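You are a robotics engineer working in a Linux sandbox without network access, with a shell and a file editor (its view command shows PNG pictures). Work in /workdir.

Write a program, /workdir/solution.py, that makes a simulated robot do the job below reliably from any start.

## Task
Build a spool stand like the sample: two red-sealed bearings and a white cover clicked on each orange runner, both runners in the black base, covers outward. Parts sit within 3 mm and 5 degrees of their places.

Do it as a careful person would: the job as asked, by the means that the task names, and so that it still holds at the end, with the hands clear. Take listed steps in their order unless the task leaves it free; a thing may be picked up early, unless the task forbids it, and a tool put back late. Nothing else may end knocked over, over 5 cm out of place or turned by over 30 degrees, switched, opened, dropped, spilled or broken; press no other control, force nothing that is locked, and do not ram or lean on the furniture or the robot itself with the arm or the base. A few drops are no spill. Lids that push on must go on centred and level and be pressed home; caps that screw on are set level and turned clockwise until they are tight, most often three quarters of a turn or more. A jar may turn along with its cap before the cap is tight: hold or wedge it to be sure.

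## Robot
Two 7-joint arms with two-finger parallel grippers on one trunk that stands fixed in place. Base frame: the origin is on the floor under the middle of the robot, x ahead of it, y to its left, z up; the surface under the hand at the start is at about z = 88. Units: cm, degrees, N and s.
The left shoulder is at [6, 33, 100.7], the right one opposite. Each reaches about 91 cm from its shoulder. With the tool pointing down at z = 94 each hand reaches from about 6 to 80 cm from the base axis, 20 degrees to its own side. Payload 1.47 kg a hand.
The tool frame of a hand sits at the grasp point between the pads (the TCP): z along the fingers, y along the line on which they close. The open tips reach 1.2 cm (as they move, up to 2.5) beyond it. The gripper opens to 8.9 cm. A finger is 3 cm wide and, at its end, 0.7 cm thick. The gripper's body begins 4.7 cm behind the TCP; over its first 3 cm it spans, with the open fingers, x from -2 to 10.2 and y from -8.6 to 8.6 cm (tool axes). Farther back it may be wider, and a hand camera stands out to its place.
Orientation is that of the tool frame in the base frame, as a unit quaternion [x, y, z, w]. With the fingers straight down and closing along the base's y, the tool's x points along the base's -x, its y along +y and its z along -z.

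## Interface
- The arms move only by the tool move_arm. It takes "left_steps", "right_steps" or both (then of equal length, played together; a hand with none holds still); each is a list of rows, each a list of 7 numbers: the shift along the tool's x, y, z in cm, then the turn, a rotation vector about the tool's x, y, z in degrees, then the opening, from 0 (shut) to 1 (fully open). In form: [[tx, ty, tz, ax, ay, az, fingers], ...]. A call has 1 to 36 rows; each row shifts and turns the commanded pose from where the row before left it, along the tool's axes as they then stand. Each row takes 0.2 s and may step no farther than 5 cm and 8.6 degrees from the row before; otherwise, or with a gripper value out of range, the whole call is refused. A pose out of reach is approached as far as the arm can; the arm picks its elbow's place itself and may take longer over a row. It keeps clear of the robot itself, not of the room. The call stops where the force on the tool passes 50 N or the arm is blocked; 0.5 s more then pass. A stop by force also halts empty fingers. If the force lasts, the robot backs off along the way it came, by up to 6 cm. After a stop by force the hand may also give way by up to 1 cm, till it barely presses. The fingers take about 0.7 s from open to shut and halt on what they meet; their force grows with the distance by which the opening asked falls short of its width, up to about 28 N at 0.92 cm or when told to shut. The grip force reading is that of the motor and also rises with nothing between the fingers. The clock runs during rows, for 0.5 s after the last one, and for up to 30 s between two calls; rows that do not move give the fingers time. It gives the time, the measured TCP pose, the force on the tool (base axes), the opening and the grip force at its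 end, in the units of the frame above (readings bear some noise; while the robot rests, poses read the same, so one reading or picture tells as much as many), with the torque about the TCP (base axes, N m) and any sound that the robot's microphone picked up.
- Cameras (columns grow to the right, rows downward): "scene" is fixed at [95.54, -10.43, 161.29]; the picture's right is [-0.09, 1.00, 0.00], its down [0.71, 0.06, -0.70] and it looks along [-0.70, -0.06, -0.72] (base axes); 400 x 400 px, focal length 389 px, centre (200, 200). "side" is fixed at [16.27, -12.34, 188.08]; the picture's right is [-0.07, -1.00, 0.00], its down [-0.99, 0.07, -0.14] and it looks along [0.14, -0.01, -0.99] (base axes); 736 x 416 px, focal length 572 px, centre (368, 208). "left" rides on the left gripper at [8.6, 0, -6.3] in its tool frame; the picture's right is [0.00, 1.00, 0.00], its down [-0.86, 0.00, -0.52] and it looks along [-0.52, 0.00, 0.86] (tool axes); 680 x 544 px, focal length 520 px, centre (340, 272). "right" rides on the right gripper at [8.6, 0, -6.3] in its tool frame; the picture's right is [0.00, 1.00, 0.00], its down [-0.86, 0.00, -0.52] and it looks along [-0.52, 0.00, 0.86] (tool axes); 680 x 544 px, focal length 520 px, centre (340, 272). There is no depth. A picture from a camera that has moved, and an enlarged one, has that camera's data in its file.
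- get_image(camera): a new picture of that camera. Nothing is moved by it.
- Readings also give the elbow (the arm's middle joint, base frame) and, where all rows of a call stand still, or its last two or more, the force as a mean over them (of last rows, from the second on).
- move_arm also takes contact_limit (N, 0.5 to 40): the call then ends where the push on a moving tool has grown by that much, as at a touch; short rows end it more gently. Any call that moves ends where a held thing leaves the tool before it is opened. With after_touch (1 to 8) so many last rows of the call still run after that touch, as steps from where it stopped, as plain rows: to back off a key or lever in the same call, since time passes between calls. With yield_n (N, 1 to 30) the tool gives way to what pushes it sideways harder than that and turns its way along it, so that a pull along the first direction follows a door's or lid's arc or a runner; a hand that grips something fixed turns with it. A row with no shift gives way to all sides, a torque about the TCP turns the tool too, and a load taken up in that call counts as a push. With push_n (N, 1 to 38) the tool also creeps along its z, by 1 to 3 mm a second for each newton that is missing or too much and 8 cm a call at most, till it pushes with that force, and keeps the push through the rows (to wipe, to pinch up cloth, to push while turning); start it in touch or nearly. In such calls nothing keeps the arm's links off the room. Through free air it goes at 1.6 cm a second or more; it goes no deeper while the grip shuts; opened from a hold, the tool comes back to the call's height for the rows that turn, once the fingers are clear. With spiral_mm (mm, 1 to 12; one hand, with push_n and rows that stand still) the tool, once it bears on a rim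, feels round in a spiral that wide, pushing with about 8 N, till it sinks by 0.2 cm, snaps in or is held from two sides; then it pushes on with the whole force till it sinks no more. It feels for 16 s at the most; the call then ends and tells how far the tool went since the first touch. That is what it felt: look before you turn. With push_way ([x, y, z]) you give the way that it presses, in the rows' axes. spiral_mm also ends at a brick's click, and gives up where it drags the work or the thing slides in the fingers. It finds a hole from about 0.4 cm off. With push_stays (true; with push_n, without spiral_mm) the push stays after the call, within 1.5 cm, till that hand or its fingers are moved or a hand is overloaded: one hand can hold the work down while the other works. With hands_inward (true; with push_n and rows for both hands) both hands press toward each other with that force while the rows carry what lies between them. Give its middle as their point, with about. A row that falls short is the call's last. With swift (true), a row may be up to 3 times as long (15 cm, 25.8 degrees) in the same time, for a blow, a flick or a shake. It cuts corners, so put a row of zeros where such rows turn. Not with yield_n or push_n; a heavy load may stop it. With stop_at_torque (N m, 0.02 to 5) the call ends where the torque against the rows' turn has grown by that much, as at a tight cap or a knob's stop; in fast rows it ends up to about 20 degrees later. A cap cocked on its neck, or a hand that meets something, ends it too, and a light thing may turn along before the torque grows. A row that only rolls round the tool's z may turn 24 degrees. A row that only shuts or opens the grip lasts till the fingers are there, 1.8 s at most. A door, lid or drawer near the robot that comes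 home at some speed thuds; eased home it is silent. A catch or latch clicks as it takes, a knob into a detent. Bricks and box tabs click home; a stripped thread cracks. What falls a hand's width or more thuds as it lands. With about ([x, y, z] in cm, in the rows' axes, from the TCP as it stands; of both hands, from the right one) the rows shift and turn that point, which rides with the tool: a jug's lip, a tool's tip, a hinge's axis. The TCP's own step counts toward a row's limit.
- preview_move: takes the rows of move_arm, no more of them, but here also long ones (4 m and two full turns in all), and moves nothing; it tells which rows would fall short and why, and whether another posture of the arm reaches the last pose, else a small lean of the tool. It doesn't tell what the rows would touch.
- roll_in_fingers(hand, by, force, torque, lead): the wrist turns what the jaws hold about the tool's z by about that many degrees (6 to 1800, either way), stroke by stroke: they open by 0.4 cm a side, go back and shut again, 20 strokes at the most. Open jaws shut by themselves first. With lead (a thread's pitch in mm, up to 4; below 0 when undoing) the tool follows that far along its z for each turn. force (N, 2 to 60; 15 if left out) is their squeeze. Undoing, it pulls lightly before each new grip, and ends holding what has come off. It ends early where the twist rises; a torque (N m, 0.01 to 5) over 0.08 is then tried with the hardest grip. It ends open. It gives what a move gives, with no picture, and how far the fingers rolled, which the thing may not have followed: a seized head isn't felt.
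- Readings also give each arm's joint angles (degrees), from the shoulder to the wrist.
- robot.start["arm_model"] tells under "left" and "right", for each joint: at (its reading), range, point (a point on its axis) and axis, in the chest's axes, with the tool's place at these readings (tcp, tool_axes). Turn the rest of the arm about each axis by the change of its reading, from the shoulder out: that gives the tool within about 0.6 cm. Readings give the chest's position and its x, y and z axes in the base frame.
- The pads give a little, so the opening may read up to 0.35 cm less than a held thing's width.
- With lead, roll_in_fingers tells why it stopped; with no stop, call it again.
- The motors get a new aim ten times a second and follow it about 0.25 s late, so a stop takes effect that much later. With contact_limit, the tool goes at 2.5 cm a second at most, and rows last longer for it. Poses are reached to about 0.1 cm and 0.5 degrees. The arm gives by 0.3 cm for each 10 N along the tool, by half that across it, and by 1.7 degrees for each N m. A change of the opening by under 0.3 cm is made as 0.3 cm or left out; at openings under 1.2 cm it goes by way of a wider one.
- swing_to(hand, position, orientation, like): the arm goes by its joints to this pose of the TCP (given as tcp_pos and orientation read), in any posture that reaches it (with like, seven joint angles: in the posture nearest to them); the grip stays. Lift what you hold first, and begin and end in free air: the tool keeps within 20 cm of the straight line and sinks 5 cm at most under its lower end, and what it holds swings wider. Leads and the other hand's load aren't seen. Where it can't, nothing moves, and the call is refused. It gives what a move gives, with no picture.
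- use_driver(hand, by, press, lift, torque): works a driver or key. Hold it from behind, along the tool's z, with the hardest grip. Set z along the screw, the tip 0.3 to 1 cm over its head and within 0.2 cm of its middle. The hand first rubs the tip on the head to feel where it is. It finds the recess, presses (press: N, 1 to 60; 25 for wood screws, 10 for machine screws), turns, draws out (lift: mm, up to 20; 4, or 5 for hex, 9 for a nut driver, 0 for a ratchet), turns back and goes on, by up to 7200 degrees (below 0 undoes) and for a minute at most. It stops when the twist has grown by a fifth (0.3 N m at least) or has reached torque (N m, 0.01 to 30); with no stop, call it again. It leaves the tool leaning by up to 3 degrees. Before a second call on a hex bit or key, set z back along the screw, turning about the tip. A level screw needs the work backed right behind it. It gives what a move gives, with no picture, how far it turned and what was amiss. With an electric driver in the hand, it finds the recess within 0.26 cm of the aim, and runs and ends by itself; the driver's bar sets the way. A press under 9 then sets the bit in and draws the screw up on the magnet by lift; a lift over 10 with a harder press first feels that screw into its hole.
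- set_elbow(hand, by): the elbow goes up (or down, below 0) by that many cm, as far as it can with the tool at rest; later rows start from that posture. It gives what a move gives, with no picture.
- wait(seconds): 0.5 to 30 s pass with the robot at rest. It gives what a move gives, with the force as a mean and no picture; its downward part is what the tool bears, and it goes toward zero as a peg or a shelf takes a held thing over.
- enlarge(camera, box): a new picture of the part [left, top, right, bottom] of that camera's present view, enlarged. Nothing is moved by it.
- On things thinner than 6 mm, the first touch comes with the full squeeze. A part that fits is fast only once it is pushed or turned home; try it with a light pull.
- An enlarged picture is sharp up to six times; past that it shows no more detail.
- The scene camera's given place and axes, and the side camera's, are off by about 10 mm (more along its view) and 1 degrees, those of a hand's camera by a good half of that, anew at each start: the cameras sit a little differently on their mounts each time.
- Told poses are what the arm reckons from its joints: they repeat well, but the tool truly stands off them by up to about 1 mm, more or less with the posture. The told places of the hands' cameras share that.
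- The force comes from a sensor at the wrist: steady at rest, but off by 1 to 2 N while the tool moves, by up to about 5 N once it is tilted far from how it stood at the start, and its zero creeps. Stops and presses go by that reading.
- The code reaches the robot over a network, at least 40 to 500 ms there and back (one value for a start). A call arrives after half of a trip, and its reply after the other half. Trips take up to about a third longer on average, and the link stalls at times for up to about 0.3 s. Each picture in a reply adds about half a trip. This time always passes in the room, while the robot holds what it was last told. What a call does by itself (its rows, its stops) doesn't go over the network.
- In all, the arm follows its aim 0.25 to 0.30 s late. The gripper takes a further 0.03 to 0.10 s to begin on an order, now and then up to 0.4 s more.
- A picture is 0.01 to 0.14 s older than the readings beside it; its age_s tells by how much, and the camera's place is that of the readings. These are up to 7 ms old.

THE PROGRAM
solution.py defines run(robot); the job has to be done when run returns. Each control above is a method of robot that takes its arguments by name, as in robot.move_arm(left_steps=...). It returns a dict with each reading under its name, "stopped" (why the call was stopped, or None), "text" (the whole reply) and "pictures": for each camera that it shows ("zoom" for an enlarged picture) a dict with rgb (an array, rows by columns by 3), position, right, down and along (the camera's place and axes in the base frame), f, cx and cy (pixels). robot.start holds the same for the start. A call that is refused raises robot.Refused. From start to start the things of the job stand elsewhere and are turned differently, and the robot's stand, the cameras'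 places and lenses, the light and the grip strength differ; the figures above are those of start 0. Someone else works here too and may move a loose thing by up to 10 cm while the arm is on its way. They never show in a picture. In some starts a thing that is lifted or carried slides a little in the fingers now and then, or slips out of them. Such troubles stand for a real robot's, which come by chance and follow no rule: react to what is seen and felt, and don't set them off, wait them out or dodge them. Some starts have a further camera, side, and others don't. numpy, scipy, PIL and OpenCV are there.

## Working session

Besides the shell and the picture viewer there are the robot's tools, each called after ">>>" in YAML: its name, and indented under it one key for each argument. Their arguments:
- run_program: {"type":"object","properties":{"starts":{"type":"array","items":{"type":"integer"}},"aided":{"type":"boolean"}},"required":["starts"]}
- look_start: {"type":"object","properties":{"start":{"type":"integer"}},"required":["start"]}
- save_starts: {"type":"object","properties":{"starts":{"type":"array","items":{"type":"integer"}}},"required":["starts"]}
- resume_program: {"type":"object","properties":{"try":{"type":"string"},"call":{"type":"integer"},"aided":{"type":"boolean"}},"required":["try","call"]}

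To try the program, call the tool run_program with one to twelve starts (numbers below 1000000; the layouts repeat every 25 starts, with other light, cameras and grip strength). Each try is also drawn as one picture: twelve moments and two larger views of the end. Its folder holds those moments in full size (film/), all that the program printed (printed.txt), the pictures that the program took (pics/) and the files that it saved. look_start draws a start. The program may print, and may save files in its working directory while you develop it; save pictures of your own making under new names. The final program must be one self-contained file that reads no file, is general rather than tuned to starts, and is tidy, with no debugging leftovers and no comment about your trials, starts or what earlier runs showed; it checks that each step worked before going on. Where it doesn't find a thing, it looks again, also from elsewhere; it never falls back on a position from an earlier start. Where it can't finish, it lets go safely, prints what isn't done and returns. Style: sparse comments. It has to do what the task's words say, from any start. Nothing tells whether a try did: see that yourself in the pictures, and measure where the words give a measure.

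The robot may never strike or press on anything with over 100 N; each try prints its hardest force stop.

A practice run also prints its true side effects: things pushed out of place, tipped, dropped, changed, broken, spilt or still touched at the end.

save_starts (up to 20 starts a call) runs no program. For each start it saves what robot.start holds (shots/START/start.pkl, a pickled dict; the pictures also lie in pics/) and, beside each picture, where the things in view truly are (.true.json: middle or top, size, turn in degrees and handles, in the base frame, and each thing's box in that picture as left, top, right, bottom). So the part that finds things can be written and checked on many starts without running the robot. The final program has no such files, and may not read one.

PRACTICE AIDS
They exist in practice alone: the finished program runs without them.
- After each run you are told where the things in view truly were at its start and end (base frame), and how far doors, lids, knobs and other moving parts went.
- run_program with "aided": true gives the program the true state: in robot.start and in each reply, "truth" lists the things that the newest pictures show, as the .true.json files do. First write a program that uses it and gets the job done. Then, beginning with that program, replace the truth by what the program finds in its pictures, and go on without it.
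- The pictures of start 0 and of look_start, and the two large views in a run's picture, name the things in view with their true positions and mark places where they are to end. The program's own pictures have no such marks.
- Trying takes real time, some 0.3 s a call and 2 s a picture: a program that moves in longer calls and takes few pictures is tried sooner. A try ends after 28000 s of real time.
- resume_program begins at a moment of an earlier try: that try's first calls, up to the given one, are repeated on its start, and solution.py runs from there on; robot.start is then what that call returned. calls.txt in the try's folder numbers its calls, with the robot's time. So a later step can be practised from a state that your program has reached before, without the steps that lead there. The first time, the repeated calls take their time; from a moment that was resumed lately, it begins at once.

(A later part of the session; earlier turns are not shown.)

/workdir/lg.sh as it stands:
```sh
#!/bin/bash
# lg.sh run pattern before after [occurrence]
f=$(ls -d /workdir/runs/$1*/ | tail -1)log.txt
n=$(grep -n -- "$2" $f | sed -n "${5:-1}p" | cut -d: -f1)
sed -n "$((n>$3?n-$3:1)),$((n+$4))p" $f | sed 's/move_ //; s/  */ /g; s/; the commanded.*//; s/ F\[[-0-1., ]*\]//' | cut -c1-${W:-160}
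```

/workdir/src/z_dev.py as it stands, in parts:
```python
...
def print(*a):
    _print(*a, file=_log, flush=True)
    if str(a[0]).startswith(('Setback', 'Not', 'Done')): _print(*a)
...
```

>>> run_program:
  starts: [1025,1027,1030,1034,1035,1036,1037,1038,1039,1040,1041,1042]
  aided: true

```text
start 1025: the program ran to its end; ended at 599 s after 344 calls; force stops 0; side effects: none; picture: runs/022_start1025/film.png
truly, at the start (base frame, cm): stand base middle [40.3, -16.2, 88.7], turned 86.0 degrees; runner middle [29.6, -0.4, 89.1], turned -116.0 degrees; red-sealed bearing middle [31.6, -43.3, 88.3], turned 8.0 degrees; red-sealed bearing middle [27.3, 17.1, 88.3], turned 62.0 degrees; runner middle [44.8, 10.0, 89.1], turned -91.0 degrees; red-sealed bearing middle [37.9, -1.5, 88.3], turned -121.0 degrees; red-sealed bearing middle [29.1, -14.8, 88.3], turned 55.0 degrees; runner cover middle [28.6, -24.6, 88.5], turned 41.0 degrees; runner cover middle [54.6, -18.4, 88.5], turned -14.0 degrees; spares case latch middle [55.6, 17.0, 96.5], slid to 0.0 (shut 0.0, open 2.6); spares case lid middle [61.6, 12.7, 97.7], turned to -0.0 degrees (shut 0.0, open 96.0); sample stand middle [40.6, -47.0, 90.8], turned -110.0 degrees; spares case middle [61.4, 12.9, 92.4], turned -125.0 degrees
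truly, at the end (base frame, cm): stand base middle [40.4, -15.9, 88.7], turned 87.0 degrees; runner middle [38.3, -15.8, 90.8], turned -93.0 degrees; red-sealed bearing middle [42.7, -11.9, 92.4], turned 87.0 degrees; red-sealed bearing middle [42.3, -20.2, 92.4], turned 87.0 degrees; runner middle [42.4, -16.0, 90.8], turned 87.0 degrees; red-sealed bearing middle [38.5, -11.6, 92.4], turned -93.0 degrees; red-sealed bearing middle [38.0, -20.0, 92.4], turned 87.0 degrees; runner cover middle [43.5, -16.1, 91.3], turned 87.0 degrees; runner cover middle [37.2, -15.8, 91.3], turned -93.0 degrees; blue plug middle [29.7, 44.9, 88.5], turned -90.0 degrees; sample stand middle [40.6, -47.0, 90.8], turned -110.0 degrees; spares case latch middle [55.6, 17.0, 96.5], slid to 0.0 (shut 0.0, open 2.6); spares case lid middle [61.6, 12.7, 97.7], turned to -0.0 degrees (shut 0.0, open 96.0); printed pulley middle [64.5, -31.2, 88.5], turned -90.0 degrees; spares case middle [61.4, 12.9, 92.4], turned -125.0 degrees; ball bearing middle [66.3, -40.4, 88.3], turned -90.0 degrees
truly, parts that move: spares case latch slides from 0 (shut) to 26 (open) mm: 0 at the start, 0 to 0 on the way, 0 at the end; spares case lid turns from 0 (shut) to 96 (open) degrees: -0 at the start, -0 to -0 on the way, -0 at the end; printer door turns from 0 (shut) to 100 (open) degrees: 57.1 at the start, 57.1 to 57.1 on the way, 57.1 at the end
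Setback: a bearing slipped out of the right hand.
Setback: a runner slipped out of the right hand.
JUDGE [[0.06, 0.06], [0.06, 0.13], [0.13, 0.06, 0.06, 0.06]]
calls 343 cpu 75 overhang -0.6

start 1027: the program ran to its end; ended at 597 s after 312 calls; force stops 0; side effects: none; picture: runs/022_start1027/film.png
truly, at the start (base frame, cm): stand base middle [53.0, -19.0, 88.7], turned -1.0 degrees; runner middle [33.6, 19.6, 89.1], turned -127.0 degrees; red-sealed bearing middle [33.7, -18.5, 88.3], turned 28.0 degrees; red-sealed bearing middle [49.3, 2.9, 88.3], turned 44.0 degrees; runner middle [45.4, 13.3, 89.1], turned -108.0 degrees; red-sealed bearing middle [39.6, -18.3, 88.3], turned 5.0 degrees; red-sealed bearing middle [39.1, 2.9, 88.3], turned 96.0 degrees; runner cover middle [42.4, -3.8, 88.5], turned -7.0 degrees; runner cover middle [57.8, -6.5, 88.5], turned -3.0 degrees; spares case latch middle [60.6, 22.0, 96.5], slid to 0.0 (shut 0.0, open 2.6); sample stand middle [39.6, -39.3, 90.8], turned -146.0 degrees; spares case lid middle [66.6, 17.7, 97.7], turned to -0.0 degrees (shut 0.0, open 96.0); spares case middle [66.4, 17.9, 92.4], turned -125.0 degrees; printer door middle [79.3, 2.9, 105.3], turned to 57.1 degrees (shut 0.0, open 100.0); printed pulley middle [69.5, -26.2, 88.5], turned -90.0 degrees; printed pulley middle [71.0, -22.0, 88.5], turned -90.0 degrees
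truly, at the end (base frame, cm): stand base middle [53.0, -18.9, 88.7], turned -1.0 degrees; runner middle [53.0, -16.9, 90.8], turned 179.0 degrees; red-sealed bearing middle [48.7, -21.0, 92.4], turned -1.0 degrees; red-sealed bearing middle [48.8, -16.8, 92.4], turned -1.0 degrees; runner middle [52.9, -21.0, 90.8], turned -1.0 degrees; red-sealed bearing middle [57.1, -21.2, 92.4], turned 179.0 degrees; red-sealed bearing middle [57.2, -16.9, 92.4], turned 179.0 degrees; runner cover middle [53.1, -15.8, 91.3], turned 179.0 degrees; runner cover middle [52.9, -22.1, 91.3], turned -1.0 degrees; sample stand middle [39.6, -39.3, 90.8], turned -146.0 degrees; spares case lid middle [66.6, 17.7, 97.7], turned to -0.0 degrees (shut 0.0, open 96.0)
truly, parts that move: spares case latch slides from 0 (shut) to 26 (open) mm: 0 at the start, 0 to 0 on the way, 0 at the end; spares case lid turns from 0 (shut) to 96 (open) degrees: -0 at the start, -0 to -0 on the way, -0 at the end; printer door turns from 0 (shut) to 100 (open) degrees: 57.1 at the start, 57.1 to 57.1 on the way, 57.1 at the end; lower lamp neck turns from -60 (shut) to 60 (open) degrees: 0 at the start, 0 to 0 on the way, 0 at the end; black screwdriver trigger slides from 0 (shut) to 5 (open) mm: -0 at the start, -0 to -0 on the way, -0 at the end; lamp key slides from 0 (shut) to 2 (open) mm: -0 at the start, -0 to -0 on the way, -0 at the end
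Setback: a bearing slipped out of the left hand.
Setback: a cover slipped out of the left hand.
Setback: a bearing has moved.
Setback: a runner slipped out of the left hand.
JUDGE [[0.07, 0.09], [0.06, 0.12], [0.07, 0.13, 0.12, 0.1]]
calls 311 cpu 57 overhang -0.5

start 1030: the program ran to its end; ended at 620 s after 360 calls; force stops 0; side effects: none; picture: runs/022_start1030/film.png
truly, at the start (base frame, cm): stand base middle [80.0, -11.1, 88.7], turned 56.0 degrees; runner middle [56.0, -0.3, 89.1], turned -96.0 degrees; red-sealed bearing middle [54.6, 8.9, 88.3], turned -9.0 degrees; red-sealed bearing middle [70.2, -15.7, 88.3], turned 168.0 degrees; runner middle [62.8, 13.8, 89.1], turned -107.0 degrees; red-sealed bearing middle [65.3, -1.3, 88.3], turned -129.0 degrees; red-sealed bearing middle [56.6, -12.9, 88.3], turned 72.0 degrees; runner cover middle [53.2, -32.3, 88.5], turned -68.0 degrees; runner cover middle [72.4, -24.3, 88.5], turned 157.0 degrees
truly, at the end (base frame, cm): stand base middle [65.6, -18.1, 88.7], turned 57.0 degrees; runner middle [67.4, -19.3, 90.8], turned 57.0 degrees; red-sealed bearing middle [69.8, -15.8, 92.4], turned 57.0 degrees; red-sealed bearing middle [61.5, -20.4, 92.4], turned -123.0 degrees; runner middle [63.9, -17.0, 90.8], turned -123.0 degrees; red-sealed bearing middle [65.2, -22.9, 92.4], turned 57.0 degrees; red-sealed bearing middle [66.1, -13.4, 92.4], turned 57.0 degrees; runner cover middle [63.0, -16.4, 91.3], turned -123.0 degrees; runner cover middle [68.3, -19.9, 91.3], turned 57.0 degrees; blue plug middle [54.6, 49.9, 88.5], turned -90.0 degrees; sample stand middle [67.0, -41.6, 90.8], turned -123.0 degrees
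truly, parts that move: spares case latch slides from 0 (shut) to 26 (open) mm: 0 at the start, 0 to 0 on the way, 0 at the end; spares case lid turns from 0 (shut) to 96 (open) degrees: -0 at the start, -0 to -0 on the way, -0 at the end; printer door turns from 0 (shut) to 100 (open) degrees: 57.1 at the start, 57.1 to 57.1 on the way, 57.1 at the end
Setback: a bearing slipped out of the right hand.
Setback: a cover slipped out of the right hand.
Setback: a runner slipped out of the left hand.
Setback: a cover slipped out of the right hand.
Setback: a base slipped out of the right hand.
JUDGE [[0.12, 0.04], [0.04, 0.16], [0.13, 0.08, 0.14, 0.05]]
calls 359 cpu 77 overhang -0.3

start 1034: the program ran to its end; ended at 335 s after 167 calls; force stops 0; side effects: none; picture: runs/022_start1034/film.png
truly, at the start (base frame, cm): stand base middle [51.2, -6.5, 88.7], turned 57.0 degrees; runner middle [35.4, 15.9, 89.1], turned 73.0 degrees; red-sealed bearing middle [37.4, -10.1, 88.3], turned 62.0 degrees; red-sealed bearing middle [38.7, -3.6, 88.3], turned -101.0 degrees; runner middle [47.6, 13.6, 89.1], turned -75.0 degrees; red-sealed bearing middle [38.0, 1.2, 88.3], turned 158.0 degrees; red-sealed bearing middle [57.0, -19.0, 88.3], turned 125.0 degrees; runner cover middle [34.2, -24.8, 88.5], turned -73.0 degrees; runner cover middle [45.4, -25.1, 88.5], turned 116.0 degrees; sample stand middle [47.0, -41.9, 90.8], turned -125.0 degrees; spares case latch middle [60.6, 22.0, 96.5], slid to 0.0 (shut 0.0, open 2.6); spares case lid middle [66.6, 17.7, 97.7], turned to -0.0 degrees (shut 0.0, open 96.0); spares case middle [66.4, 17.9, 92.4], turned -125.0 degrees; printer door middle [79.3, 2.9, 105.3], turned to 57.1 degrees (shut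 0.0, open 100.0)
truly, at the end (base frame, cm): stand base middle [51.2, -6.5, 88.7], turned 57.0 degrees; runner middle [37.0, 14.2, 89.1], turned 71.0 degrees; red-sealed bearing middle [37.4, -10.1, 88.3], turned 62.0 degrees; red-sealed bearing middle [36.8, 18.7, 89.2], turned -126.0 degrees; runner middle [47.6, 13.6, 89.1], turned -75.0 degrees; red-sealed bearing middle [34.0, 10.8, 89.2], turned 162.0 degrees; red-sealed bearing middle [57.0, -19.0, 88.3], turned 125.0 degrees; runner cover middle [32.9, -17.0, 88.5], turned -72.0 degrees; runner cover middle [45.4, -25.1, 88.5], turned 116.0 degrees; sample stand middle [47.0, -41.9, 90.8], turned -125.0 degrees; spares case latch middle [60.6, 22.0, 96.5], slid to 0.0 (shut 0.0, open 2.6); spares case lid middle [66.6, 17.7, 97.7], turned to -0.0 degrees (shut 0.0, open 96.0)
truly, parts that move: spares case latch slides from 0 (shut) to 26 (open) mm: 0 at the start, 0 to 0 on the way, 0 at the end; spares case lid turns from 0 (shut) to 96 (open) degrees: -0 at the start, -0 to -0 on the way, -0 at the end; printer door turns from 0 (shut) to 100 (open) degrees: 57.1 at the start, 57.1 to 57.1 on the way, 57.1 at the end; upper lamp neck turns from -25 (shut) to 25 (open) degrees: 0 at the start, 0 to 0 on the way, 0 at the end; lamp key slides from 0 (shut) to 2 (open) mm: -0 at the start, -0 to -0 on the way, -0 at the end
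Setback: a runner slipped out of the left hand.
Setback: a cover has moved.
Setback: the right hand has no room for its arm.
Setback: the right hand has no room for its arm.
Setback: the right hand has no room for its arm.
Setback: the right hand has no room for its arm.
Setback: the right hand has no room for its arm.
Setback: the right hand has no room for its arm.
Setback: the right hand has no room for its arm.
Setback: the right hand has no room for its arm.
Setback: the right hand has no room for its arm.
Setback: the right hand has no room for its arm.
Setback: the right hand has no room for its arm.
Setback: the right hand has no room for its arm.
Setback: the right hand has no room for its arm.
Setback: the right hand has no room for its arm.
Setback: the right hand has no room for its arm.
Setback: the right hand has no room for its arm.
Not finished, as the work no longer gets on: 2 bearing(s) not mounted, 2 cover(s) not mounted, 2 runner(s) not mounted.
JUDGE [[23.28, 19.15], [20.08, 19.1], [10.62, 25.54, 21.96, 10.84]]
calls 166 cpu 43 overhang 1.0

start 1035: the program ran to its end; ended at 679 s after 397 calls; force stops 0; side effects: none; picture: runs/022_start1035/film.png
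truly, at the start (base frame, cm): stand base middle [68.0, -7.0, 88.7], turned -90.0 degrees; runner middle [79.9, -4.3, 89.1], turned 87.0 degrees; red-sealed bearing middle [70.1, -20.4, 88.3], turned 159.0 degrees; red-sealed bearing middle [64.1, 17.9, 88.3], turned -20.0 degrees; runner middle [57.8, 1.8, 89.1], turned -90.0 degrees; red-sealed bearing middle [57.0, -8.4, 88.3], turned -169.0 degrees; red-sealed bearing middle [52.5, -15.1, 88.3], turned -139.0 degrees; runner cover middle [53.6, -26.5, 88.5], turned -84.0 degrees; runner cover middle [62.3, -22.4, 88.5], turned 66.0 degrees
truly, at the end (base frame, cm): stand base middle [65.3, -18.0, 88.7], turned -91.0 degrees; runner middle [63.3, -18.0, 90.8], turned -91.0 degrees; red-sealed bearing middle [63.3, -13.8, 92.4], turned -91.0 degrees; red-sealed bearing middle [63.1, -22.2, 92.4], turned 89.0 degrees; runner middle [67.4, -18.1, 90.8], turned 89.0 degrees; red-sealed bearing middle [67.4, -22.3, 92.4], turned 89.0 degrees; red-sealed bearing middle [67.6, -13.9, 92.4], turned 89.0 degrees; runner cover middle [62.2, -18.0, 91.3], turned -91.0 degrees; runner cover middle [68.5, -18.1, 91.3], turned 89.0 degrees; blue plug middle [54.6, 49.9, 88.5], turned -90.0 degrees
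truly, parts that move: spares case latch slides from 0 (shut) to 26 (open) mm: 0 at the start, 0 to 0 on the way, 0 at the end; spares case lid turns from 0 (shut) to 96 (open) degrees: -0 at the start, -0 to -0 on the way, -0 at the end; printer door turns from 0 (shut) to 100 (open) degrees: 57.1 at the start, 57.1 to 57.1 on the way, 57.1 at the end
Setback: a runner slipped out of the right hand.
Setback: a bearing slipped out of the left hand.
Setback: the right hand missed a cover.
Setback: a cover slipped out of the right hand.
Setback: a cover slipped out of the right hand.
Setback: a base slipped out of the right hand.
Setback: a runner slipped out of the left hand.
JUDGE [[0.07, 0.09], [0.07, 0.12], [0.1, 0.06, 0.07, 0.12]]
calls 396 cpu 71 overhang -0.2

start 1036: the program ran to its end; ended at 581 s after 327 calls; force stops 1, the hardest at 50 N; side effects: none; picture: runs/022_start1036/film.png
truly, at the start (base frame, cm): stand base middle [65.3, -12.3, 88.7], turned -87.0 degrees; runner middle [49.3, 12.5, 89.1], turned 23.0 degrees; red-sealed bearing middle [60.3, 8.0, 88.3], turned -135.0 degrees; red-sealed bearing middle [65.5, 4.6, 88.3], turned -111.0 degrees; runner middle [50.6, -1.0, 89.1], turned -102.0 degrees; red-sealed bearing middle [52.3, -14.9, 88.3], turned 30.0 degrees; red-sealed bearing middle [74.2, -11.6, 88.3], turned -60.0 degrees; runner cover middle [50.5, -30.1, 88.5], turned 53.0 degrees; runner cover middle [66.8, -27.5, 88.5], turned 175.0 degrees; sample stand middle [58.9, -46.8, 90.8], turned -116.0 degrees
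truly, at the end (base frame, cm): stand base middle [65.6, -12.1, 88.7], turned -86.0 degrees; runner middle [63.5, -12.2, 90.8], turned -86.0 degrees; red-sealed bearing middle [63.2, -8.1, 92.4], turned 93.0 degrees; red-sealed bearing middle [68.0, -16.2, 92.4], turned -87.0 degrees; runner middle [67.7, -12.0, 90.8], turned 93.0 degrees; red-sealed bearing middle [63.7, -16.4, 92.4], turned 93.0 degrees; red-sealed bearing middle [67.5, -7.8, 92.4], turned -87.0 degrees; runner cover middle [62.5, -12.3, 91.3], turned -86.0 degrees; runner cover middle [68.7, -11.9, 91.3], turned 93.0 degrees; sample stand middle [58.9, -46.8, 90.8], turned -116.0 degrees
truly, parts that move: printer door turns from 0 (shut) to 100 (open) degrees: 57.1 at the start, 57.1 to 57.1 on the way, 57.1 at the end; upper lamp neck turns from -25 (shut) to 25 (open) degrees: 0 at the start, 0 to 0 on the way, 0 at the end; spares case latch slides from 0 (shut) to 26 (open) mm: 0 at the start, 0 to 0 on the way, 0 at the end; spares case lid turns from 0 (shut) to 96 (open) degrees: -0 at the start, -0 to -0 on the way, -0 at the end; black screwdriver trigger slides from 0 (shut) to 5 (open) mm: -0 at the start, -0 to -0 on the way, -0 at the end; lamp key slides from 0 (shut) to 2 (open) mm: -0 at the start, -0 to -0 on the way, -0 at the end
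Setback: a bearing slipped out of the right hand.
Setback: a cover slipped out of the right hand.
Setback: a runner slipped out of the left hand.
JUDGE [[0.08, 0.08], [0.04, 0.04], [0.08, 0.08, 0.09, 0.09]]
calls 326 cpu 72 overhang 1.1

start 1037: the program ran to its end; ended at 517 s after 303 calls; force stops 0; side effects: ss cover on the floor; picture: runs/022_start1037/film.png
truly, at the start (base frame, cm): stand base middle [77.3, -16.0, 88.7], turned 125.0 degrees; runner middle [53.7, 10.1, 89.1], turned -75.0 degrees; red-sealed bearing middle [58.1, -6.7, 88.3], turned 3.0 degrees; red-sealed bearing middle [51.1, -5.9, 88.3], turned -178.0 degrees; runner middle [64.3, 5.0, 89.1], turned -116.0 degrees; red-sealed bearing middle [70.6, -32.1, 88.3], turned 117.0 degrees; red-sealed bearing middle [64.1, -5.9, 88.3], turned 72.0 degrees; runner cover middle [55.2, -15.8, 88.5], turned -169.0 degrees; runner cover middle [59.3, -30.1, 88.5], turned -114.0 degrees
truly, at the end (base frame, cm): stand base middle [77.3, -16.0, 88.7], turned 125.0 degrees; runner middle [53.8, 10.0, 89.1], turned -76.0 degrees; red-sealed bearing middle [56.4, 6.4, 89.2], turned -2.0 degrees; red-sealed bearing middle [54.4, 14.5, 89.2], turned 119.0 degrees; runner middle [64.3, 5.0, 89.1], turned -116.0 degrees; red-sealed bearing middle [70.6, -32.1, 88.3], turned 117.0 degrees; red-sealed bearing middle [64.1, -5.9, 88.3], turned 72.0 degrees; runner cover middle [38.5, -8.4, 0.5], turned -65.0 degrees; runner cover middle [59.3, -30.1, 88.5], turned -114.0 degrees
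truly, parts that move: printer door turns from 0 (shut) to 100 (open) degrees: 57.1 at the start, 57.1 to 57.1 on the way, 57.1 at the end; spares case latch slides from 0 (shut) to 26 (open) mm: 0 at the start, 0 to 0 on the way, 0 at the end; spares case lid turns from 0 (shut) to 96 (open) degrees: -0 at the start, -0 to -0 on the way, -0 at the end
Setback: a bearing slipped out of the left hand.
Setback: a cover slipped out of the right hand.
Setback: a cover cannot be found.
Setback: a cover cannot be found.
Setback: a cover cannot be found.
Setback: a cover cannot be found.
Setback: a cover cannot be found.
Setback: a cover cannot be found.
Setback: a cover cannot be found.
Setback: a cover cannot be found.
Setback: a cover cannot be found.
Setback: a cover cannot be found.
Setback: a cover cannot be found.
Setback: a cover cannot be found.
Setback: a cover cannot be found.
Setback: a cover cannot be found.
Setback: a cover cannot be found.
Setback: a cover cannot be found.
Not finished, as the work no longer gets on: 2 bearing(s) not mounted, 2 cover(s) not mounted, 2 runner(s) not mounted.
JUDGE [[34.89, 24.72], [92.12, 19.97], [26.41, 34.07, 14.2, 12.68]]
calls 302 cpu 47 overhang -0.9

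start 1038: the program ran to its end; ended at 1236 s after 666 calls; force stops 0; side effects: none; picture: runs/022_start1038/film.png
truly, at the start (base frame, cm): stand base middle [69.2, -8.4, 88.7], turned -59.0 degrees; runner middle [52.8, 10.7, 89.1], turned -50.0 degrees; red-sealed bearing middle [58.3, -7.3, 88.3], turned -62.0 degrees; red-sealed bearing middle [57.3, -0.7, 88.3], turned 63.0 degrees; runner middle [66.6, 7.2, 89.1], turned -48.0 degrees; red-sealed bearing middle [55.4, -14.7, 88.3], turned -50.0 degrees; red-sealed bearing middle [49.3, -9.8, 88.3], turned -150.0 degrees; runner cover middle [55.9, -23.6, 88.5], turned -91.0 degrees; runner cover middle [69.4, -23.0, 88.5], turned 8.0 degrees
truly, at the end (base frame, cm): stand base middle [63.6, -11.8, 88.7], turned -56.0 degrees; runner middle [59.5, -17.5, 89.7], turned 124.0 degrees; red-sealed bearing middle [58.5, -13.2, 90.3], turned 117.0 degrees; red-sealed bearing middle [63.2, -20.1, 90.3], turned 133.0 degrees; runner middle [55.2, 0.0, 89.1], turned -17.0 degrees; red-sealed bearing middle [59.7, 0.4, 89.2], turned 0.0 degrees; red-sealed bearing middle [51.7, 2.9, 89.2], turned -145.0 degrees; runner cover middle [60.4, -17.0, 89.0], turned 124.0 degrees; runner cover middle [55.4, 0.6, 90.2], turned -17.0 degrees; sample stand middle [62.6, -38.0, 90.8], turned -139.0 degrees
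truly, parts that move: spares case latch slides from 0 (shut) to 26 (open) mm: 0 at the start, 0 to 0 on the way, 0 at the end; spares case lid turns from 0 (shut) to 96 (open) degrees: -0 at the start, -0 to -0 on the way, -0 at the end; printer door turns from 0 (shut) to 100 (open) degrees: 57.1 at the start, 57.1 to 57.1 on the way, 57.1 at the end; lamp key slides from 0 (shut) to 2 (open) mm: -0 at the start, -0 to -0 on the way, -0 at the end
Setback: a bearing slipped out of the right hand.
Setback: a cover slipped out of the right hand.
Setback: a runner slipped out of the left hand.
Setback: a base slipped out of the right hand.
Setback: a runner slipped out of the right hand.
Not finished, as the work no longer gets on: 2 runner(s) not mounted.
JUDGE [[5.26, 14.67], [4.23, 15.2], [4.38, 4.31, 8.83, 14.99]]
calls 665 cpu 296 overhang -0.4

start 1039: the program ran to its end; ended at 732 s after 345 calls; force stops 0; side effects: none; picture: runs/022_start1039/film.png
truly, at the start (base frame, cm): stand base middle [59.1, -8.2, 88.7], turned -2.0 degrees; runner middle [37.0, -0.7, 89.1], turned -104.0 degrees; red-sealed bearing middle [29.9, 12.1, 88.3], turned -54.0 degrees; red-sealed bearing middle [42.2, -31.0, 88.3], turned -40.0 degrees; runner middle [47.9, 0.7, 89.1], turned -81.0 degrees; red-sealed bearing middle [44.8, -18.9, 88.3], turned 104.0 degrees; red-sealed bearing middle [49.6, -9.5, 88.3], turned 141.0 degrees; runner cover middle [32.9, -28.3, 88.5], turned 99.0 degrees; runner cover middle [57.1, -21.3, 88.5], turned 39.0 degrees; spares case latch middle [60.6, 22.0, 96.5], slid to 0.0 (shut 0.0, open 2.6); sample stand middle [50.4, -38.4, 90.8], turned -90.0 degrees; spares case lid middle [66.6, 17.7, 97.7], turned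 to -0.0 degrees (shut 0.0, open 96.0); spares case middle [66.4, 17.9, 92.4], turned -125.0 degrees; printer door middle [79.3, 2.9, 105.3], turned to 57.1 degrees (shut 0.0, open 100.0)
truly, at the end (base frame, cm): stand base middle [60.2, -5.7, 88.7], turned -1.0 degrees; runner middle [60.1, -7.8, 90.8], turned -1.0 degrees; red-sealed bearing middle [55.9, -7.9, 92.4], turned -1.0 degrees; red-sealed bearing middle [56.0, -3.5, 92.4], turned -1.0 degrees; runner middle [60.2, -3.7, 90.8], turned 179.0 degrees; red-sealed bearing middle [64.4, -3.7, 92.4], turned 179.0 degrees; red-sealed bearing middle [64.3, -8.0, 92.4], turned -1.0 degrees; runner cover middle [60.1, -8.9, 91.3], turned -1.0 degrees; runner cover middle [60.2, -2.6, 91.3], turned 179.0 degrees; blue plug middle [34.6, 49.9, 88.5], turned -90.0 degrees; sample stand middle [50.4, -38.4, 90.8], turned -90.0 degrees; spares case latch middle [60.6, 22.0, 96.5], slid to 0.0 (shut 0.0, open 2.6); spares case lid middle [66.6, 17.7, 97.7], turned to -0.0 degrees (shut 0.0, open 96.0)
truly, parts that move: spares case latch slides from 0 (shut) to 26 (open) mm: 0 at the start, 0 to 0 on the way, 0 at the end; spares case lid turns from 0 (shut) to 96 (open) degrees: -0 at the start, -0 to -0 on the way, -0 at the end; printer door turns from 0 (shut) to 100 (open) degrees: 57.1 at the start, 57.1 to 57.1 on the way, 57.1 at the end
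Setback: a cover slipped out of the right hand.
Setback: a runner slipped out of the right hand.
JUDGE [[0.09, 0.07], [0.12, 0.07], [0.14, 0.06, 0.1, 0.12]]
calls 344 cpu 88 overhang -0.4

start 1040: the program ran to its end; ended at 548 s after 331 calls; force stops 0; side effects: none; picture: runs/022_start1040/film.png
truly, at the start (base frame, cm): stand base middle [71.0, -17.6, 88.7], turned -25.0 degrees; runner middle [49.3, -2.0, 89.1], turned 116.0 degrees; red-sealed bearing middle [57.1, -9.7, 88.3], turned -14.0 degrees; red-sealed bearing middle [51.4, -20.6, 88.3], turned 94.0 degrees; runner middle [59.6, 0.4, 89.1], turned -87.0 degrees; red-sealed bearing middle [65.4, -7.0, 88.3], turned 28.0 degrees; red-sealed bearing middle [66.5, -31.3, 88.3], turned 120.0 degrees; runner cover middle [50.4, -33.6, 88.5], turned -103.0 degrees; runner cover middle [60.8, -32.7, 88.5], turned -93.0 degrees; spares case latch middle [75.6, 12.0, 96.5], slid to 0.0 (shut 0.0, open 2.6); spares case lid middle [81.6, 7.7, 97.7], turned to -0.0 degrees (shut 0.0, open 96.0); sample stand middle [64.3, -50.6, 90.8], turned -130.0 degrees; spares case middle [81.4, 7.9, 92.4], turned -125.0 degrees
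truly, at the end (base frame, cm): stand base middle [71.0, -17.6, 88.7], turned -25.0 degrees; runner middle [49.3, -2.1, 89.1], turned 116.0 degrees; red-sealed bearing middle [49.6, -6.6, 89.2], turned 32.0 degrees; red-sealed bearing middle [51.4, -20.6, 88.3], turned 94.0 degrees; runner middle [59.6, 0.4, 89.1], turned -87.0 degrees; red-sealed bearing middle [46.0, 1.0, 89.2], turned 29.0 degrees; red-sealed bearing middle [66.5, -31.3, 88.3], turned 120.0 degrees; runner cover middle [55.2, -1.3, 89.8], turned 93.0 degrees; runner cover middle [60.8, -32.7, 88.5], turned -93.0 degrees; sample stand middle [64.3, -50.6, 90.8], turned -130.0 degrees
truly, parts that move: spares case latch slides from 0 (shut) to 26 (open) mm: 0 at the start, 0 to 0 on the way, 0 at the end; spares case lid turns from 0 (shut) to 96 (open) degrees: -0 at the start, -0 to -0 on the way, -0 at the end; printer door turns from 0 (shut) to 100 (open) degrees: 57.1 at the start, 57.1 to 57.1 on the way, 57.1 at the end
Setback: a bearing slipped out of the right hand.
Setback: a cover slipped out of the right hand.
Setback: a cover cannot be found.
Setback: a cover cannot be found.
Setback: a cover cannot be found.
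Setback: a cover cannot be found.
Setback: a cover cannot be found.
Setback: a cover cannot be found.
Setback: a cover cannot be found.
Setback: a cover cannot be found.
Setback: a cover cannot be found.
Setback: a cover cannot be found.
Setback: a cover cannot be found.
Setback: a cover cannot be found.
Setback: a cover cannot be found.
Setback: a cover cannot be found.
Setback: a cover cannot be found.
Setback: a cover cannot be found.
Not finished, as the work no longer gets on: 2 bearing(s) not mounted, 2 cover(s) not mounted, 2 runner(s) not mounted.
JUDGE [[26.42, 20.34], [21.84, 15.43], [20.13, 15.7, 26.83, 13.1]]
calls 330 cpu 70 overhang 0.3

start 1041: the program ran to its end; ended at 679 s after 349 calls; force stops 0; side effects: none; picture: runs/022_start1041/film.png
truly, at the start (base frame, cm): stand base middle [55.4, -5.8, 88.7], turned -178.0 degrees; runner middle [35.0, 7.5, 89.1], turned 51.0 degrees; red-sealed bearing middle [44.9, -3.9, 88.3], turned -177.0 degrees; red-sealed bearing middle [39.2, -7.9, 88.3], turned 49.0 degrees; runner middle [47.4, 15.2, 89.1], turned -79.0 degrees; red-sealed bearing middle [37.9, -17.2, 88.3], turned -8.0 degrees; red-sealed bearing middle [33.4, -10.6, 88.3], turned 29.0 degrees; runner cover middle [40.5, -26.7, 88.5], turned -93.0 degrees; runner cover middle [49.1, -17.8, 88.5], turned 122.0 degrees; spares case latch middle [60.6, 22.0, 96.5], slid to 0.0 (shut 0.0, open 2.6); sample stand middle [42.6, -41.6, 90.8], turned -129.0 degrees; spares case lid middle [66.6, 17.7, 97.7], turned to -0.0 degrees (shut 0.0, open 96.0); spares case middle [66.4, 17.9, 92.4], turned -125.0 degrees
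truly, at the end (base frame, cm): stand base middle [55.5, -5.4, 88.7], turned -177.0 degrees; runner middle [55.4, -3.3, 90.8], turned -177.0 degrees; red-sealed bearing middle [59.6, -3.0, 92.4], turned 3.0 degrees; red-sealed bearing middle [51.2, -3.4, 92.4], turned -177.0 degrees; runner middle [55.6, -7.4, 90.8], turned 3.0 degrees; red-sealed bearing middle [59.8, -7.3, 92.4], turned 3.0 degrees; red-sealed bearing middle [51.4, -7.7, 92.4], turned 3.0 degrees; runner cover middle [55.6, -8.5, 91.3], turned 3.0 degrees; runner cover middle [55.3, -2.3, 91.3], turned -177.0 degrees; sample stand middle [42.6, -41.6, 90.8], turned -129.0 degrees; blue plug middle [34.7, 49.9, 88.5], turned -90.0 degrees; spares case latch middle [60.6, 22.0, 96.5], slid to 0.0 (shut 0.0, open 2.6); spares case lid middle [66.6, 17.7, 97.7], turned to -0.0 degrees (shut 0.0, open 96.0)
truly, parts that move: spares case latch slides from 0 (shut) to 26 (open) mm: 0 at the start, 0 to 0 on the way, 0 at the end; spares case lid turns from 0 (shut) to 96 (open) degrees: -0 at the start, -0 to -0 on the way, -0 at the end; printer door turns from 0 (shut) to 100 (open) degrees: 57.1 at the start, 57.1 to 57.1 on the way, 57.1 at the end
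Setback: a bearing slipped out of the right hand.
Setback: a runner slipped out of the left hand.
Setback: a cover slipped out of the right hand.
JUDGE [[0.06, 0.06], [0.07, 0.06], [0.06, 0.09, 0.06, 0.08]]
calls 348 cpu 66 overhang 0.4

start 1042: the program ran to its end; ended at 575 s after 339 calls; force stops 0; side effects: none; picture: runs/022_start1042/film.png
truly, at the start (base frame, cm): stand base middle [45.7, -5.3, 88.7], turned -87.0 degrees; runner middle [34.2, 10.8, 89.1], turned -149.0 degrees; red-sealed bearing middle [57.3, -1.4, 88.3], turned 60.0 degrees; red-sealed bearing middle [50.7, 4.2, 88.3], turned 42.0 degrees; runner middle [48.6, 15.2, 89.1], turned -86.0 degrees; red-sealed bearing middle [32.0, -21.3, 88.3], turned 166.0 degrees; red-sealed bearing middle [33.8, -12.5, 88.3], turned -54.0 degrees; runner cover middle [40.4, -22.4, 88.5], turned 180.0 degrees; runner cover middle [56.8, -21.5, 88.5], turned 164.0 degrees; spares case latch middle [60.6, 22.0, 96.5], slid to 0.0 (shut 0.0, open 2.6); spares case lid middle [66.6, 17.7, 97.7], turned to -0.0 degrees (shut 0.0, open 96.0); sample stand middle [47.6, -37.4, 90.8], turned -99.0 degrees; spares case middle [66.4, 17.9, 92.4], turned -125.0 degrees; printer door middle [79.3, 2.9, 105.3], turned to 57.1 degrees (shut 0.0, open 100.0)
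truly, at the end (base frame, cm): stand base middle [45.9, -5.1, 88.7], turned -87.0 degrees; runner middle [43.8, -5.2, 90.8], turned -87.0 degrees; red-sealed bearing middle [48.2, -9.2, 92.4], turned -87.0 degrees; red-sealed bearing middle [43.9, -9.4, 92.4], turned 93.0 degrees; runner middle [47.9, -5.0, 90.8], turned 93.0 degrees; red-sealed bearing middle [47.8, -0.8, 92.4], turned 93.0 degrees; red-sealed bearing middle [43.4, -1.0, 92.4], turned -87.0 degrees; runner cover middle [49.0, -4.9, 91.3], turned 93.0 degrees; runner cover middle [42.7, -5.3, 91.3], turned -87.0 degrees; sample stand middle [47.6, -37.4, 90.8], turned -99.0 degrees; blue plug middle [34.6, 49.9, 88.5], turned -90.0 degrees; spares case latch middle [60.6, 22.0, 96.5], slid to 0.0 (shut 0.0, open 2.6); spares case lid middle [66.6, 17.7, 97.7], turned to -0.0 degrees (shut 0.0, open 96.0)
truly, parts that move: spares case latch slides from 0 (shut) to 26 (open) mm: 0 at the start, 0 to 0 on the way, 0 at the end; spares case lid turns from 0 (shut) to 96 (open) degrees: -0 at the start, -0 to -0 on the way, -0 at the end; printer door turns from 0 (shut) to 100 (open) degrees: 57.1 at the start, 57.1 to 57.1 on the way, 57.1 at the end; left belt tension knob turns from 0 (shut) to 180 (open) degrees: 180 at the start, 180 to 180 on the way, 180 at the end
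Setback: a bearing slipped out of the right hand.
Setback: a cover slipped out of the right hand.
Setback: a runner slipped out of the right hand.
JUDGE [[0.06, 0.06], [0.06, 0.12], [0.08, 0.09, 0.06, 0.14]]
calls 338 cpu 75 overhang -0.3
```

```bash
cd /workdir; W=150 ./lg.sh 022_start1034 "no room for its arm" 22 22; echo ------; W=150 ./lg.sh 022_start1037 "FORCED cover" 12 12
```

```text
 #146 295.8 r (30.13,-35.01,114.04 y0.2 t179.7) F[0.1, -0.2, 0.0] w5.96 j7=-11 e-28,126 
 #147 298.5 l (30.07,35.07,114.03 y-0.1 t179.7) F[0.5, -0.1, 0.0] w2.88 j7=20 e47,123 
 #148 300.1 swing r (30.04,-34.95,114.03 y0.2 t179.7) F[0.2, -0.2, 0.0] w5.96 j7=-21 e-22,125 
 #149 303.8 r (34.57,-25.98,100.99 y106.8 t179.6) F[0.3, -0.3, 0.3] w5.96 j7=-100 e-32,127 
 #150 305.6 r (34.57,-25.93,99.59 y107.2 t180.0) F[0.1, -0.1, 0.2] w5.96 j7=-100 e-32,127 7 
 fit#151 refit (34.19,-25.31,88.00 y-46.1 t0.0) d[0.52 1.73 0. ][ 0. 0. 26.83] s0.05 n14
 fit#151 refit (33.45,-24.69,88.09 y-72.4 t0.0) d[-0.95 -0.1 0. ][ 0. 0. -26.35] s0.19 n56
> search R cover(32.38,-25.32,88.00 y-72.9 t0.0)
 #152 307.4 r (34.51,-25.95,101.04 y107.2 t180.0) F[0.2, -0.4, 0.2] w5.96 j7=-100 e-33,127 
 #153 309.9 r (32.29,-25.32,107.59 y54.5 t164.4) F[0.3, -0.1, 0.3] w5.96 j7=-54 e-27,120 
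 #154 311.2 swing r (32.29,-25.35,107.60 y54.5 t164.5) F[0.0, -0.3, 0.4] w5.96 j7=-45 e-33,122 
 #155 312.6 r (31.58,-25.15,109.44 y40.2 t160.0) F[0.2, -0.2, 0.3] w5.96 j7=-33 e-31,119 
 #156 313.9 swing r (31.59,-25.20,109.43 y40.1 t160.0) F[0.3, -0.4, 0.3] w5.96 j7=-26 e-34,120 
 #157 315.1 r (30.93,-25.01,111.37 y25.2 t155.6) F[0.5, -0.2, 0.2] w5.96 j7=-14 e-33,118 
 #158 316.5 r (30.49,-24.88,112.79 y12.8 t152.3) F[0.2, -0.1, 0.2] w5.96 j7=-5 e-31,116 
 #159 317.9 swing r (30.51,-24.89,112.77 y12.9 t152.3) F[0.4, -0.1, 0.1] w5.96 j7=2 e-35,117 
 #160 319.2 r (29.99,-24.80,114.17 y0.1 t148.9) F[0.2, -0.2, -0.1] w5.96 j7=11 e-34,116 
 #161 320.8 r (29.98,-24.84,114.21 y0.1 t148.9) F[0.2, -0.4, 0.2] w5.96 j7=10 e-34,116 
Setback: a cover has moved.
> bring_near L runner(38.18,13.81,88.01 y70.6 t0.0)
> pick R cover(31.14,-17.40,88.06 y-72.5 t0.0) grip(w3.68 lean0 x-0.0)
 #163 323.5 r (30.51,-23.73,112.26 y16.8 t153.6) F[0.1, 0.0, 0.2] w5.96 j7=0 e-35,118 
Setback: the right hand has no room for its arm.
> bring_near L runner(38.18,13.81,88.01 y70.6 t0.0)
> pick R cover(31.14,-17.40,88.06 y-72.5 t0.0) grip(w3.68 lean0 x-0.0)
Setback: the right hand has no room for its arm.
> bring_near L runner(38.18,13.81,88.01 y70.6 t0.0)
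> pick R cover(31.14,-17.40,88.06 y-72.5 t0.0) grip(w3.68 lean0 x-0.0)
Setback: the right hand has no room for its arm.
> bring_near L runner(38.18,13.81,88.01 y70.6 t0.0)
> pick R cover(31.14,-17.40,88.06 y-72.5 t0.0) grip(w3.68 lean0 x-0.0)
Setback: the right hand has no room for its arm.
> bring_near L runner(38.18,13.81,88.01 y70.6 t0.0)
> pick R cover(31.14,-17.40,88.06 y-72.5 t0.0) grip(w3.68 lean0 x-0.0)
Setback: the right hand has no room for its arm.
> bring_near L runner(38.18,13.81,88.01 y70.6 t0.0)
> pick R cover(31.14,-17.40,88.06 y-72.5 t0.0) grip(w3.68 lean0 x-0.0)
Setback: the right hand has no room for its arm.
> bring_near L runner(38.18,13.81,88.01 y70.6 t0.0)
> pick R cover(31.14,-17.40,88.06 y-72.5 t0.0) grip(w3.68 lean0 x-0.0)
Setback: the right hand has no room for its arm.
> bring_near L runner(38.18,13.81,88.01 y70.6 t0.0)
> pick R cover(31.14,-17.40,88.06 y-72.5 t0.0) grip(w3.68 lean0 x-0.0)
Setback: the right hand has no room for its arm.
> bring_near L runner(38.18,13.81,88.01 y70.6 t0.0)
------
 #89 187.3 swing r (30.04,-34.99,114.11 y0.2 t179.8) w6.01 j7=-13 e-27,126 
 #90 190.9 r (53.95,-16.04,101.01 y11.3 t179.7) w6.01 j7=12 e-32,129 
 #91 193.5 r (53.92,-15.92,99.60 y11.2 t179.7) w6.01 j7=12 e-32,129 7 
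 fit#92 refit (54.79,-13.96,88.02 y-168.5 t0.0) d[-0.1 0.13 0.02][ 0. 0. -0.04] s0.97 n273
 #93 195.2 r (53.93,-15.94,99.60 y11.2 t179.7) w4.81 j7=12 e-32,129 
 #94 196.4 r (55.17,-15.73,95.50 y11.7 t179.7) F[-0.1, 0.0, 0.2] w4.81 j7=13 e-32,128 
 #95 199.7 r (55.10,-15.74,90.34 y11.7 t179.7) F[-0.2, -0.2, -0.1] w4.81 j7=15 e-32,128 7 
 #96 200.8 r (55.20,-15.72,90.47 y11.5 t179.6) F[-0.2, 0.2, 2.1] w3.67 j7=15 e-32,128 
 #97 202.2 r (55.10,-15.79,92.87 y11.5 t179.8) F[-0.2, -0.1, -0.4] w3.67 j7=14 e-32,128 
> mount R runner(52.44,9.79,88.09 y-76.0 t0.0) cover 
 #98 203.3 r (55.08,-15.80,93.99 y11.5 t179.9) F[-0.4, -0.3, -0.4] w3.67 j7=14 e-32,128 
 #99 206.9 r (46.65,9.86,100.26 y104.0 t179.8) F[-0.2, -0.4, -0.2] w3.67 j7=-43 e-26,124 
FORCED cover cover(44.86,9.42,97.80 y-76.0 t0.2)
 #100 208.1 r (46.64,9.85,100.26 y104.0 t179.8) F[-0.1, -0.2, 0.1] w5.21 j7=-43 e-26,124 {'heard': 'thud, thud'}
 #101 209.3 r (46.64,9.85,100.25 y104.0 t179.8) F[-0.3, -0.3, 0.0] w2.48 j7=-43 e-26,124 
Setback: a cover slipped out of the right hand.
> find cover(46.64,9.86,88.00 y-76.0 t0.0)
 #102 210.7 l (29.85,34.93,114.01 y0.2 t179.5) F[0.4, 0.1, 0.0] w8.84 j7=-8 e30,126 
> search L cover(46.64,9.86,88.00 y-76.0 t0.0)
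 #103 214.7 r (29.95,-35.07,114.01 y0.1 t179.5) F[0.0, -0.1, -0.2] w2.48 j7=-20 e-23,125 
 #104 217.8 l (44.25,10.23,114.06 y-0.2 t149.1) w8.84 j7=22 e27,127 
 #106 220.2 l (38.23,20.32,114.16 y-0.0 t149.0) F[0.3, 0.0, -0.1] w8.84 j7=10 e29,122 
 #108 223.2 l (50.34,0.26,114.20 y-0.1 t149.0) w8.84 j7=41 e26,130 
 #110 226.4 swing l (50.35,0.23,114.16 y0.1 t149.0) F[0.1, 0.3, -0.1] w8.84 j7=52 e31,130 
 #111 228.6 l (39.86,10.34,113.42 y-0.5 t129.1) w8.84 j7=68 e43,126 
```

```bash
cd /workdir && sed -n 158,170p runs/022_start1034/calls.txt | cut -c1-330; ls runs/022_start1034/pics | tail -6; cat runs/022_start1034/pics/$(ls runs/022_start1034/pics | tail -2 | head -1) | head -c 600; grep -n "edge" runs/022_start1037/log.txt | cut -c1-30; tail -5 runs/022_start1034/log.txt | cut -c1-200
```

```text
158 316.5 s move_arm
159 317.9 s swing_to
160 319.2 s move_arm
161 320.8 s move_arm
162 321.1 s get_image
163 323.5 s move_arm
164 332.3 s swing_to
165 333.5 s move_arm
166 334.8 s move_arm
167 335.1 s get_image
183_right.json
183_right.png
195_right.json
195_right.png
201_scene.json
201_scene.png
{"position": [96.83, -30.17, 157.69], "right": [0.2839, 0.9589, 0.0], "down": [0.6594, -0.1952, -0.726], "along": [-0.6961, 0.2061, -0.6877], "f": 403.3, "cx": 200.0, "cy": 200.0, "age_s": 0.043}2:  edge 44.0 cover(55.50,-13.
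12:  edge 44.0 base(76.47,-16.
42:  edge 43.0 base(77.16,-15.
Setback: the right hand has no room for its arm.
Not finished, as the work no longer gets on: 2 bearing(s) not mounted, 2 cover(s) not mounted, 2 runner(s) not mounted.
      #164 332.3 swing r (30.51,-23.74,112.27 y16.8 t153.5) F[0.2, 0.0, 0.1] w5.96 j7=0 e-35,118   
      #165 333.5 move_ r (30.20,-29.41,113.19 y7.8 t166.6) F[0.5, -0.1, 0.0] w5.96 j7=-1 e-34,122   
      #166 334.8 move_ r (30.06,-35.04,114.03 y-0.0 t179.7) F[-0.1, 0.0, -0.3] w5.96 j7=-2 e-33,126   
```

```bash
cd /workdir && cp solution.py solution_dev.py && cat > solution.py <<'E'
def run(robot):
    s=robot.start
    print({k:s[k] for k in s if k.startswith('right') and ('joint' in k or 'elbow' in k or 'tcp' in k or 'orient' in k)})
E
echo ok
```

```text
ok
```

>>> resume_program:
  try: "022_start1034"
  call: 163

```text
start 1034: the program ran to its end; ended at 324 s after 0 calls; force stops 0; side effects: none; picture: runs/023_start1034/film.png
truly, at the start (base frame, cm): stand base middle [51.2, -6.5, 88.7], turned 57.0 degrees; runner middle [35.4, 15.9, 89.1], turned 73.0 degrees; red-sealed bearing middle [37.4, -10.1, 88.3], turned 62.0 degrees; red-sealed bearing middle [38.7, -3.6, 88.3], turned -101.0 degrees; runner middle [47.6, 13.6, 89.1], turned -75.0 degrees; red-sealed bearing middle [38.0, 1.2, 88.3], turned 158.0 degrees; red-sealed bearing middle [57.0, -19.0, 88.3], turned 125.0 degrees; runner cover middle [34.2, -24.8, 88.5], turned -73.0 degrees; runner cover middle [45.4, -25.1, 88.5], turned 116.0 degrees; sample stand middle [47.0, -41.9, 90.8], turned -125.0 degrees; spares case latch middle [60.6, 22.0, 96.5], slid to 0.0 (shut 0.0, open 2.6); spares case lid middle [66.6, 17.7, 97.7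], turned to -0.0 degrees (shut 0.0, open 96.0); spares case middle [66.4, 17.9, 92.4], turned -125.0 degrees; printer door middle [79.3, 2.9, 105.3], turned to 57.1 degrees (shut 0.0, open 100.0)
truly, at the end (base frame, cm): stand base middle [51.2, -6.5, 88.7], turned 57.0 degrees; runner middle [37.0, 14.2, 89.1], turned 71.0 degrees; red-sealed bearing middle [37.4, -10.1, 88.3], turned 62.0 degrees; red-sealed bearing middle [36.8, 18.7, 89.2], turned -126.0 degrees; runner middle [47.6, 13.6, 89.1], turned -75.0 degrees; red-sealed bearing middle [34.0, 10.8, 89.2], turned 162.0 degrees; red-sealed bearing middle [57.0, -19.0, 88.3], turned 125.0 degrees; runner cover middle [32.9, -17.0, 88.5], turned -72.0 degrees; runner cover middle [45.4, -25.1, 88.5], turned 116.0 degrees; sample stand middle [47.0, -41.9, 90.8], turned -125.0 degrees; spares case latch middle [60.6, 22.0, 96.5], slid to 0.0 (shut 0.0, open 2.6); spares case lid middle [66.6, 17.7, 97.7], turned to -0.0 degrees (shut 0.0, open 96.0)
truly, parts that move: spares case latch slides from 0 (shut) to 26 (open) mm: 0 at the start, 0 to 0 on the way, 0 at the end; spares case lid turns from 0 (shut) to 96 (open) degrees: -0 at the start, -0 to -0 on the way, -0 at the end; printer door turns from 0 (shut) to 100 (open) degrees: 57.1 at the start, 57.1 to 57.1 on the way, 57.1 at the end; upper lamp neck turns from -25 (shut) to 25 (open) degrees: 0 at the start, 0 to 0 on the way, 0 at the end; lamp key slides from 0 (shut) to 2 (open) mm: -0 at the start, -0 to -0 on the way, -0 at the end
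{'right_tcp_pos': [30.5, -23.76, 112.27], 'right_orientation': [0.965, 0.129, 0.226, 0.032], 'right_joint angles': [8.5, -64.3, 11.3, 144.3, 3.2, 74.0, 0.4], 'right_elbow': [-18.09, -35.5, 118.02], "right joints allow a turn about the tool's z of": [190.0, -260.0]}
```

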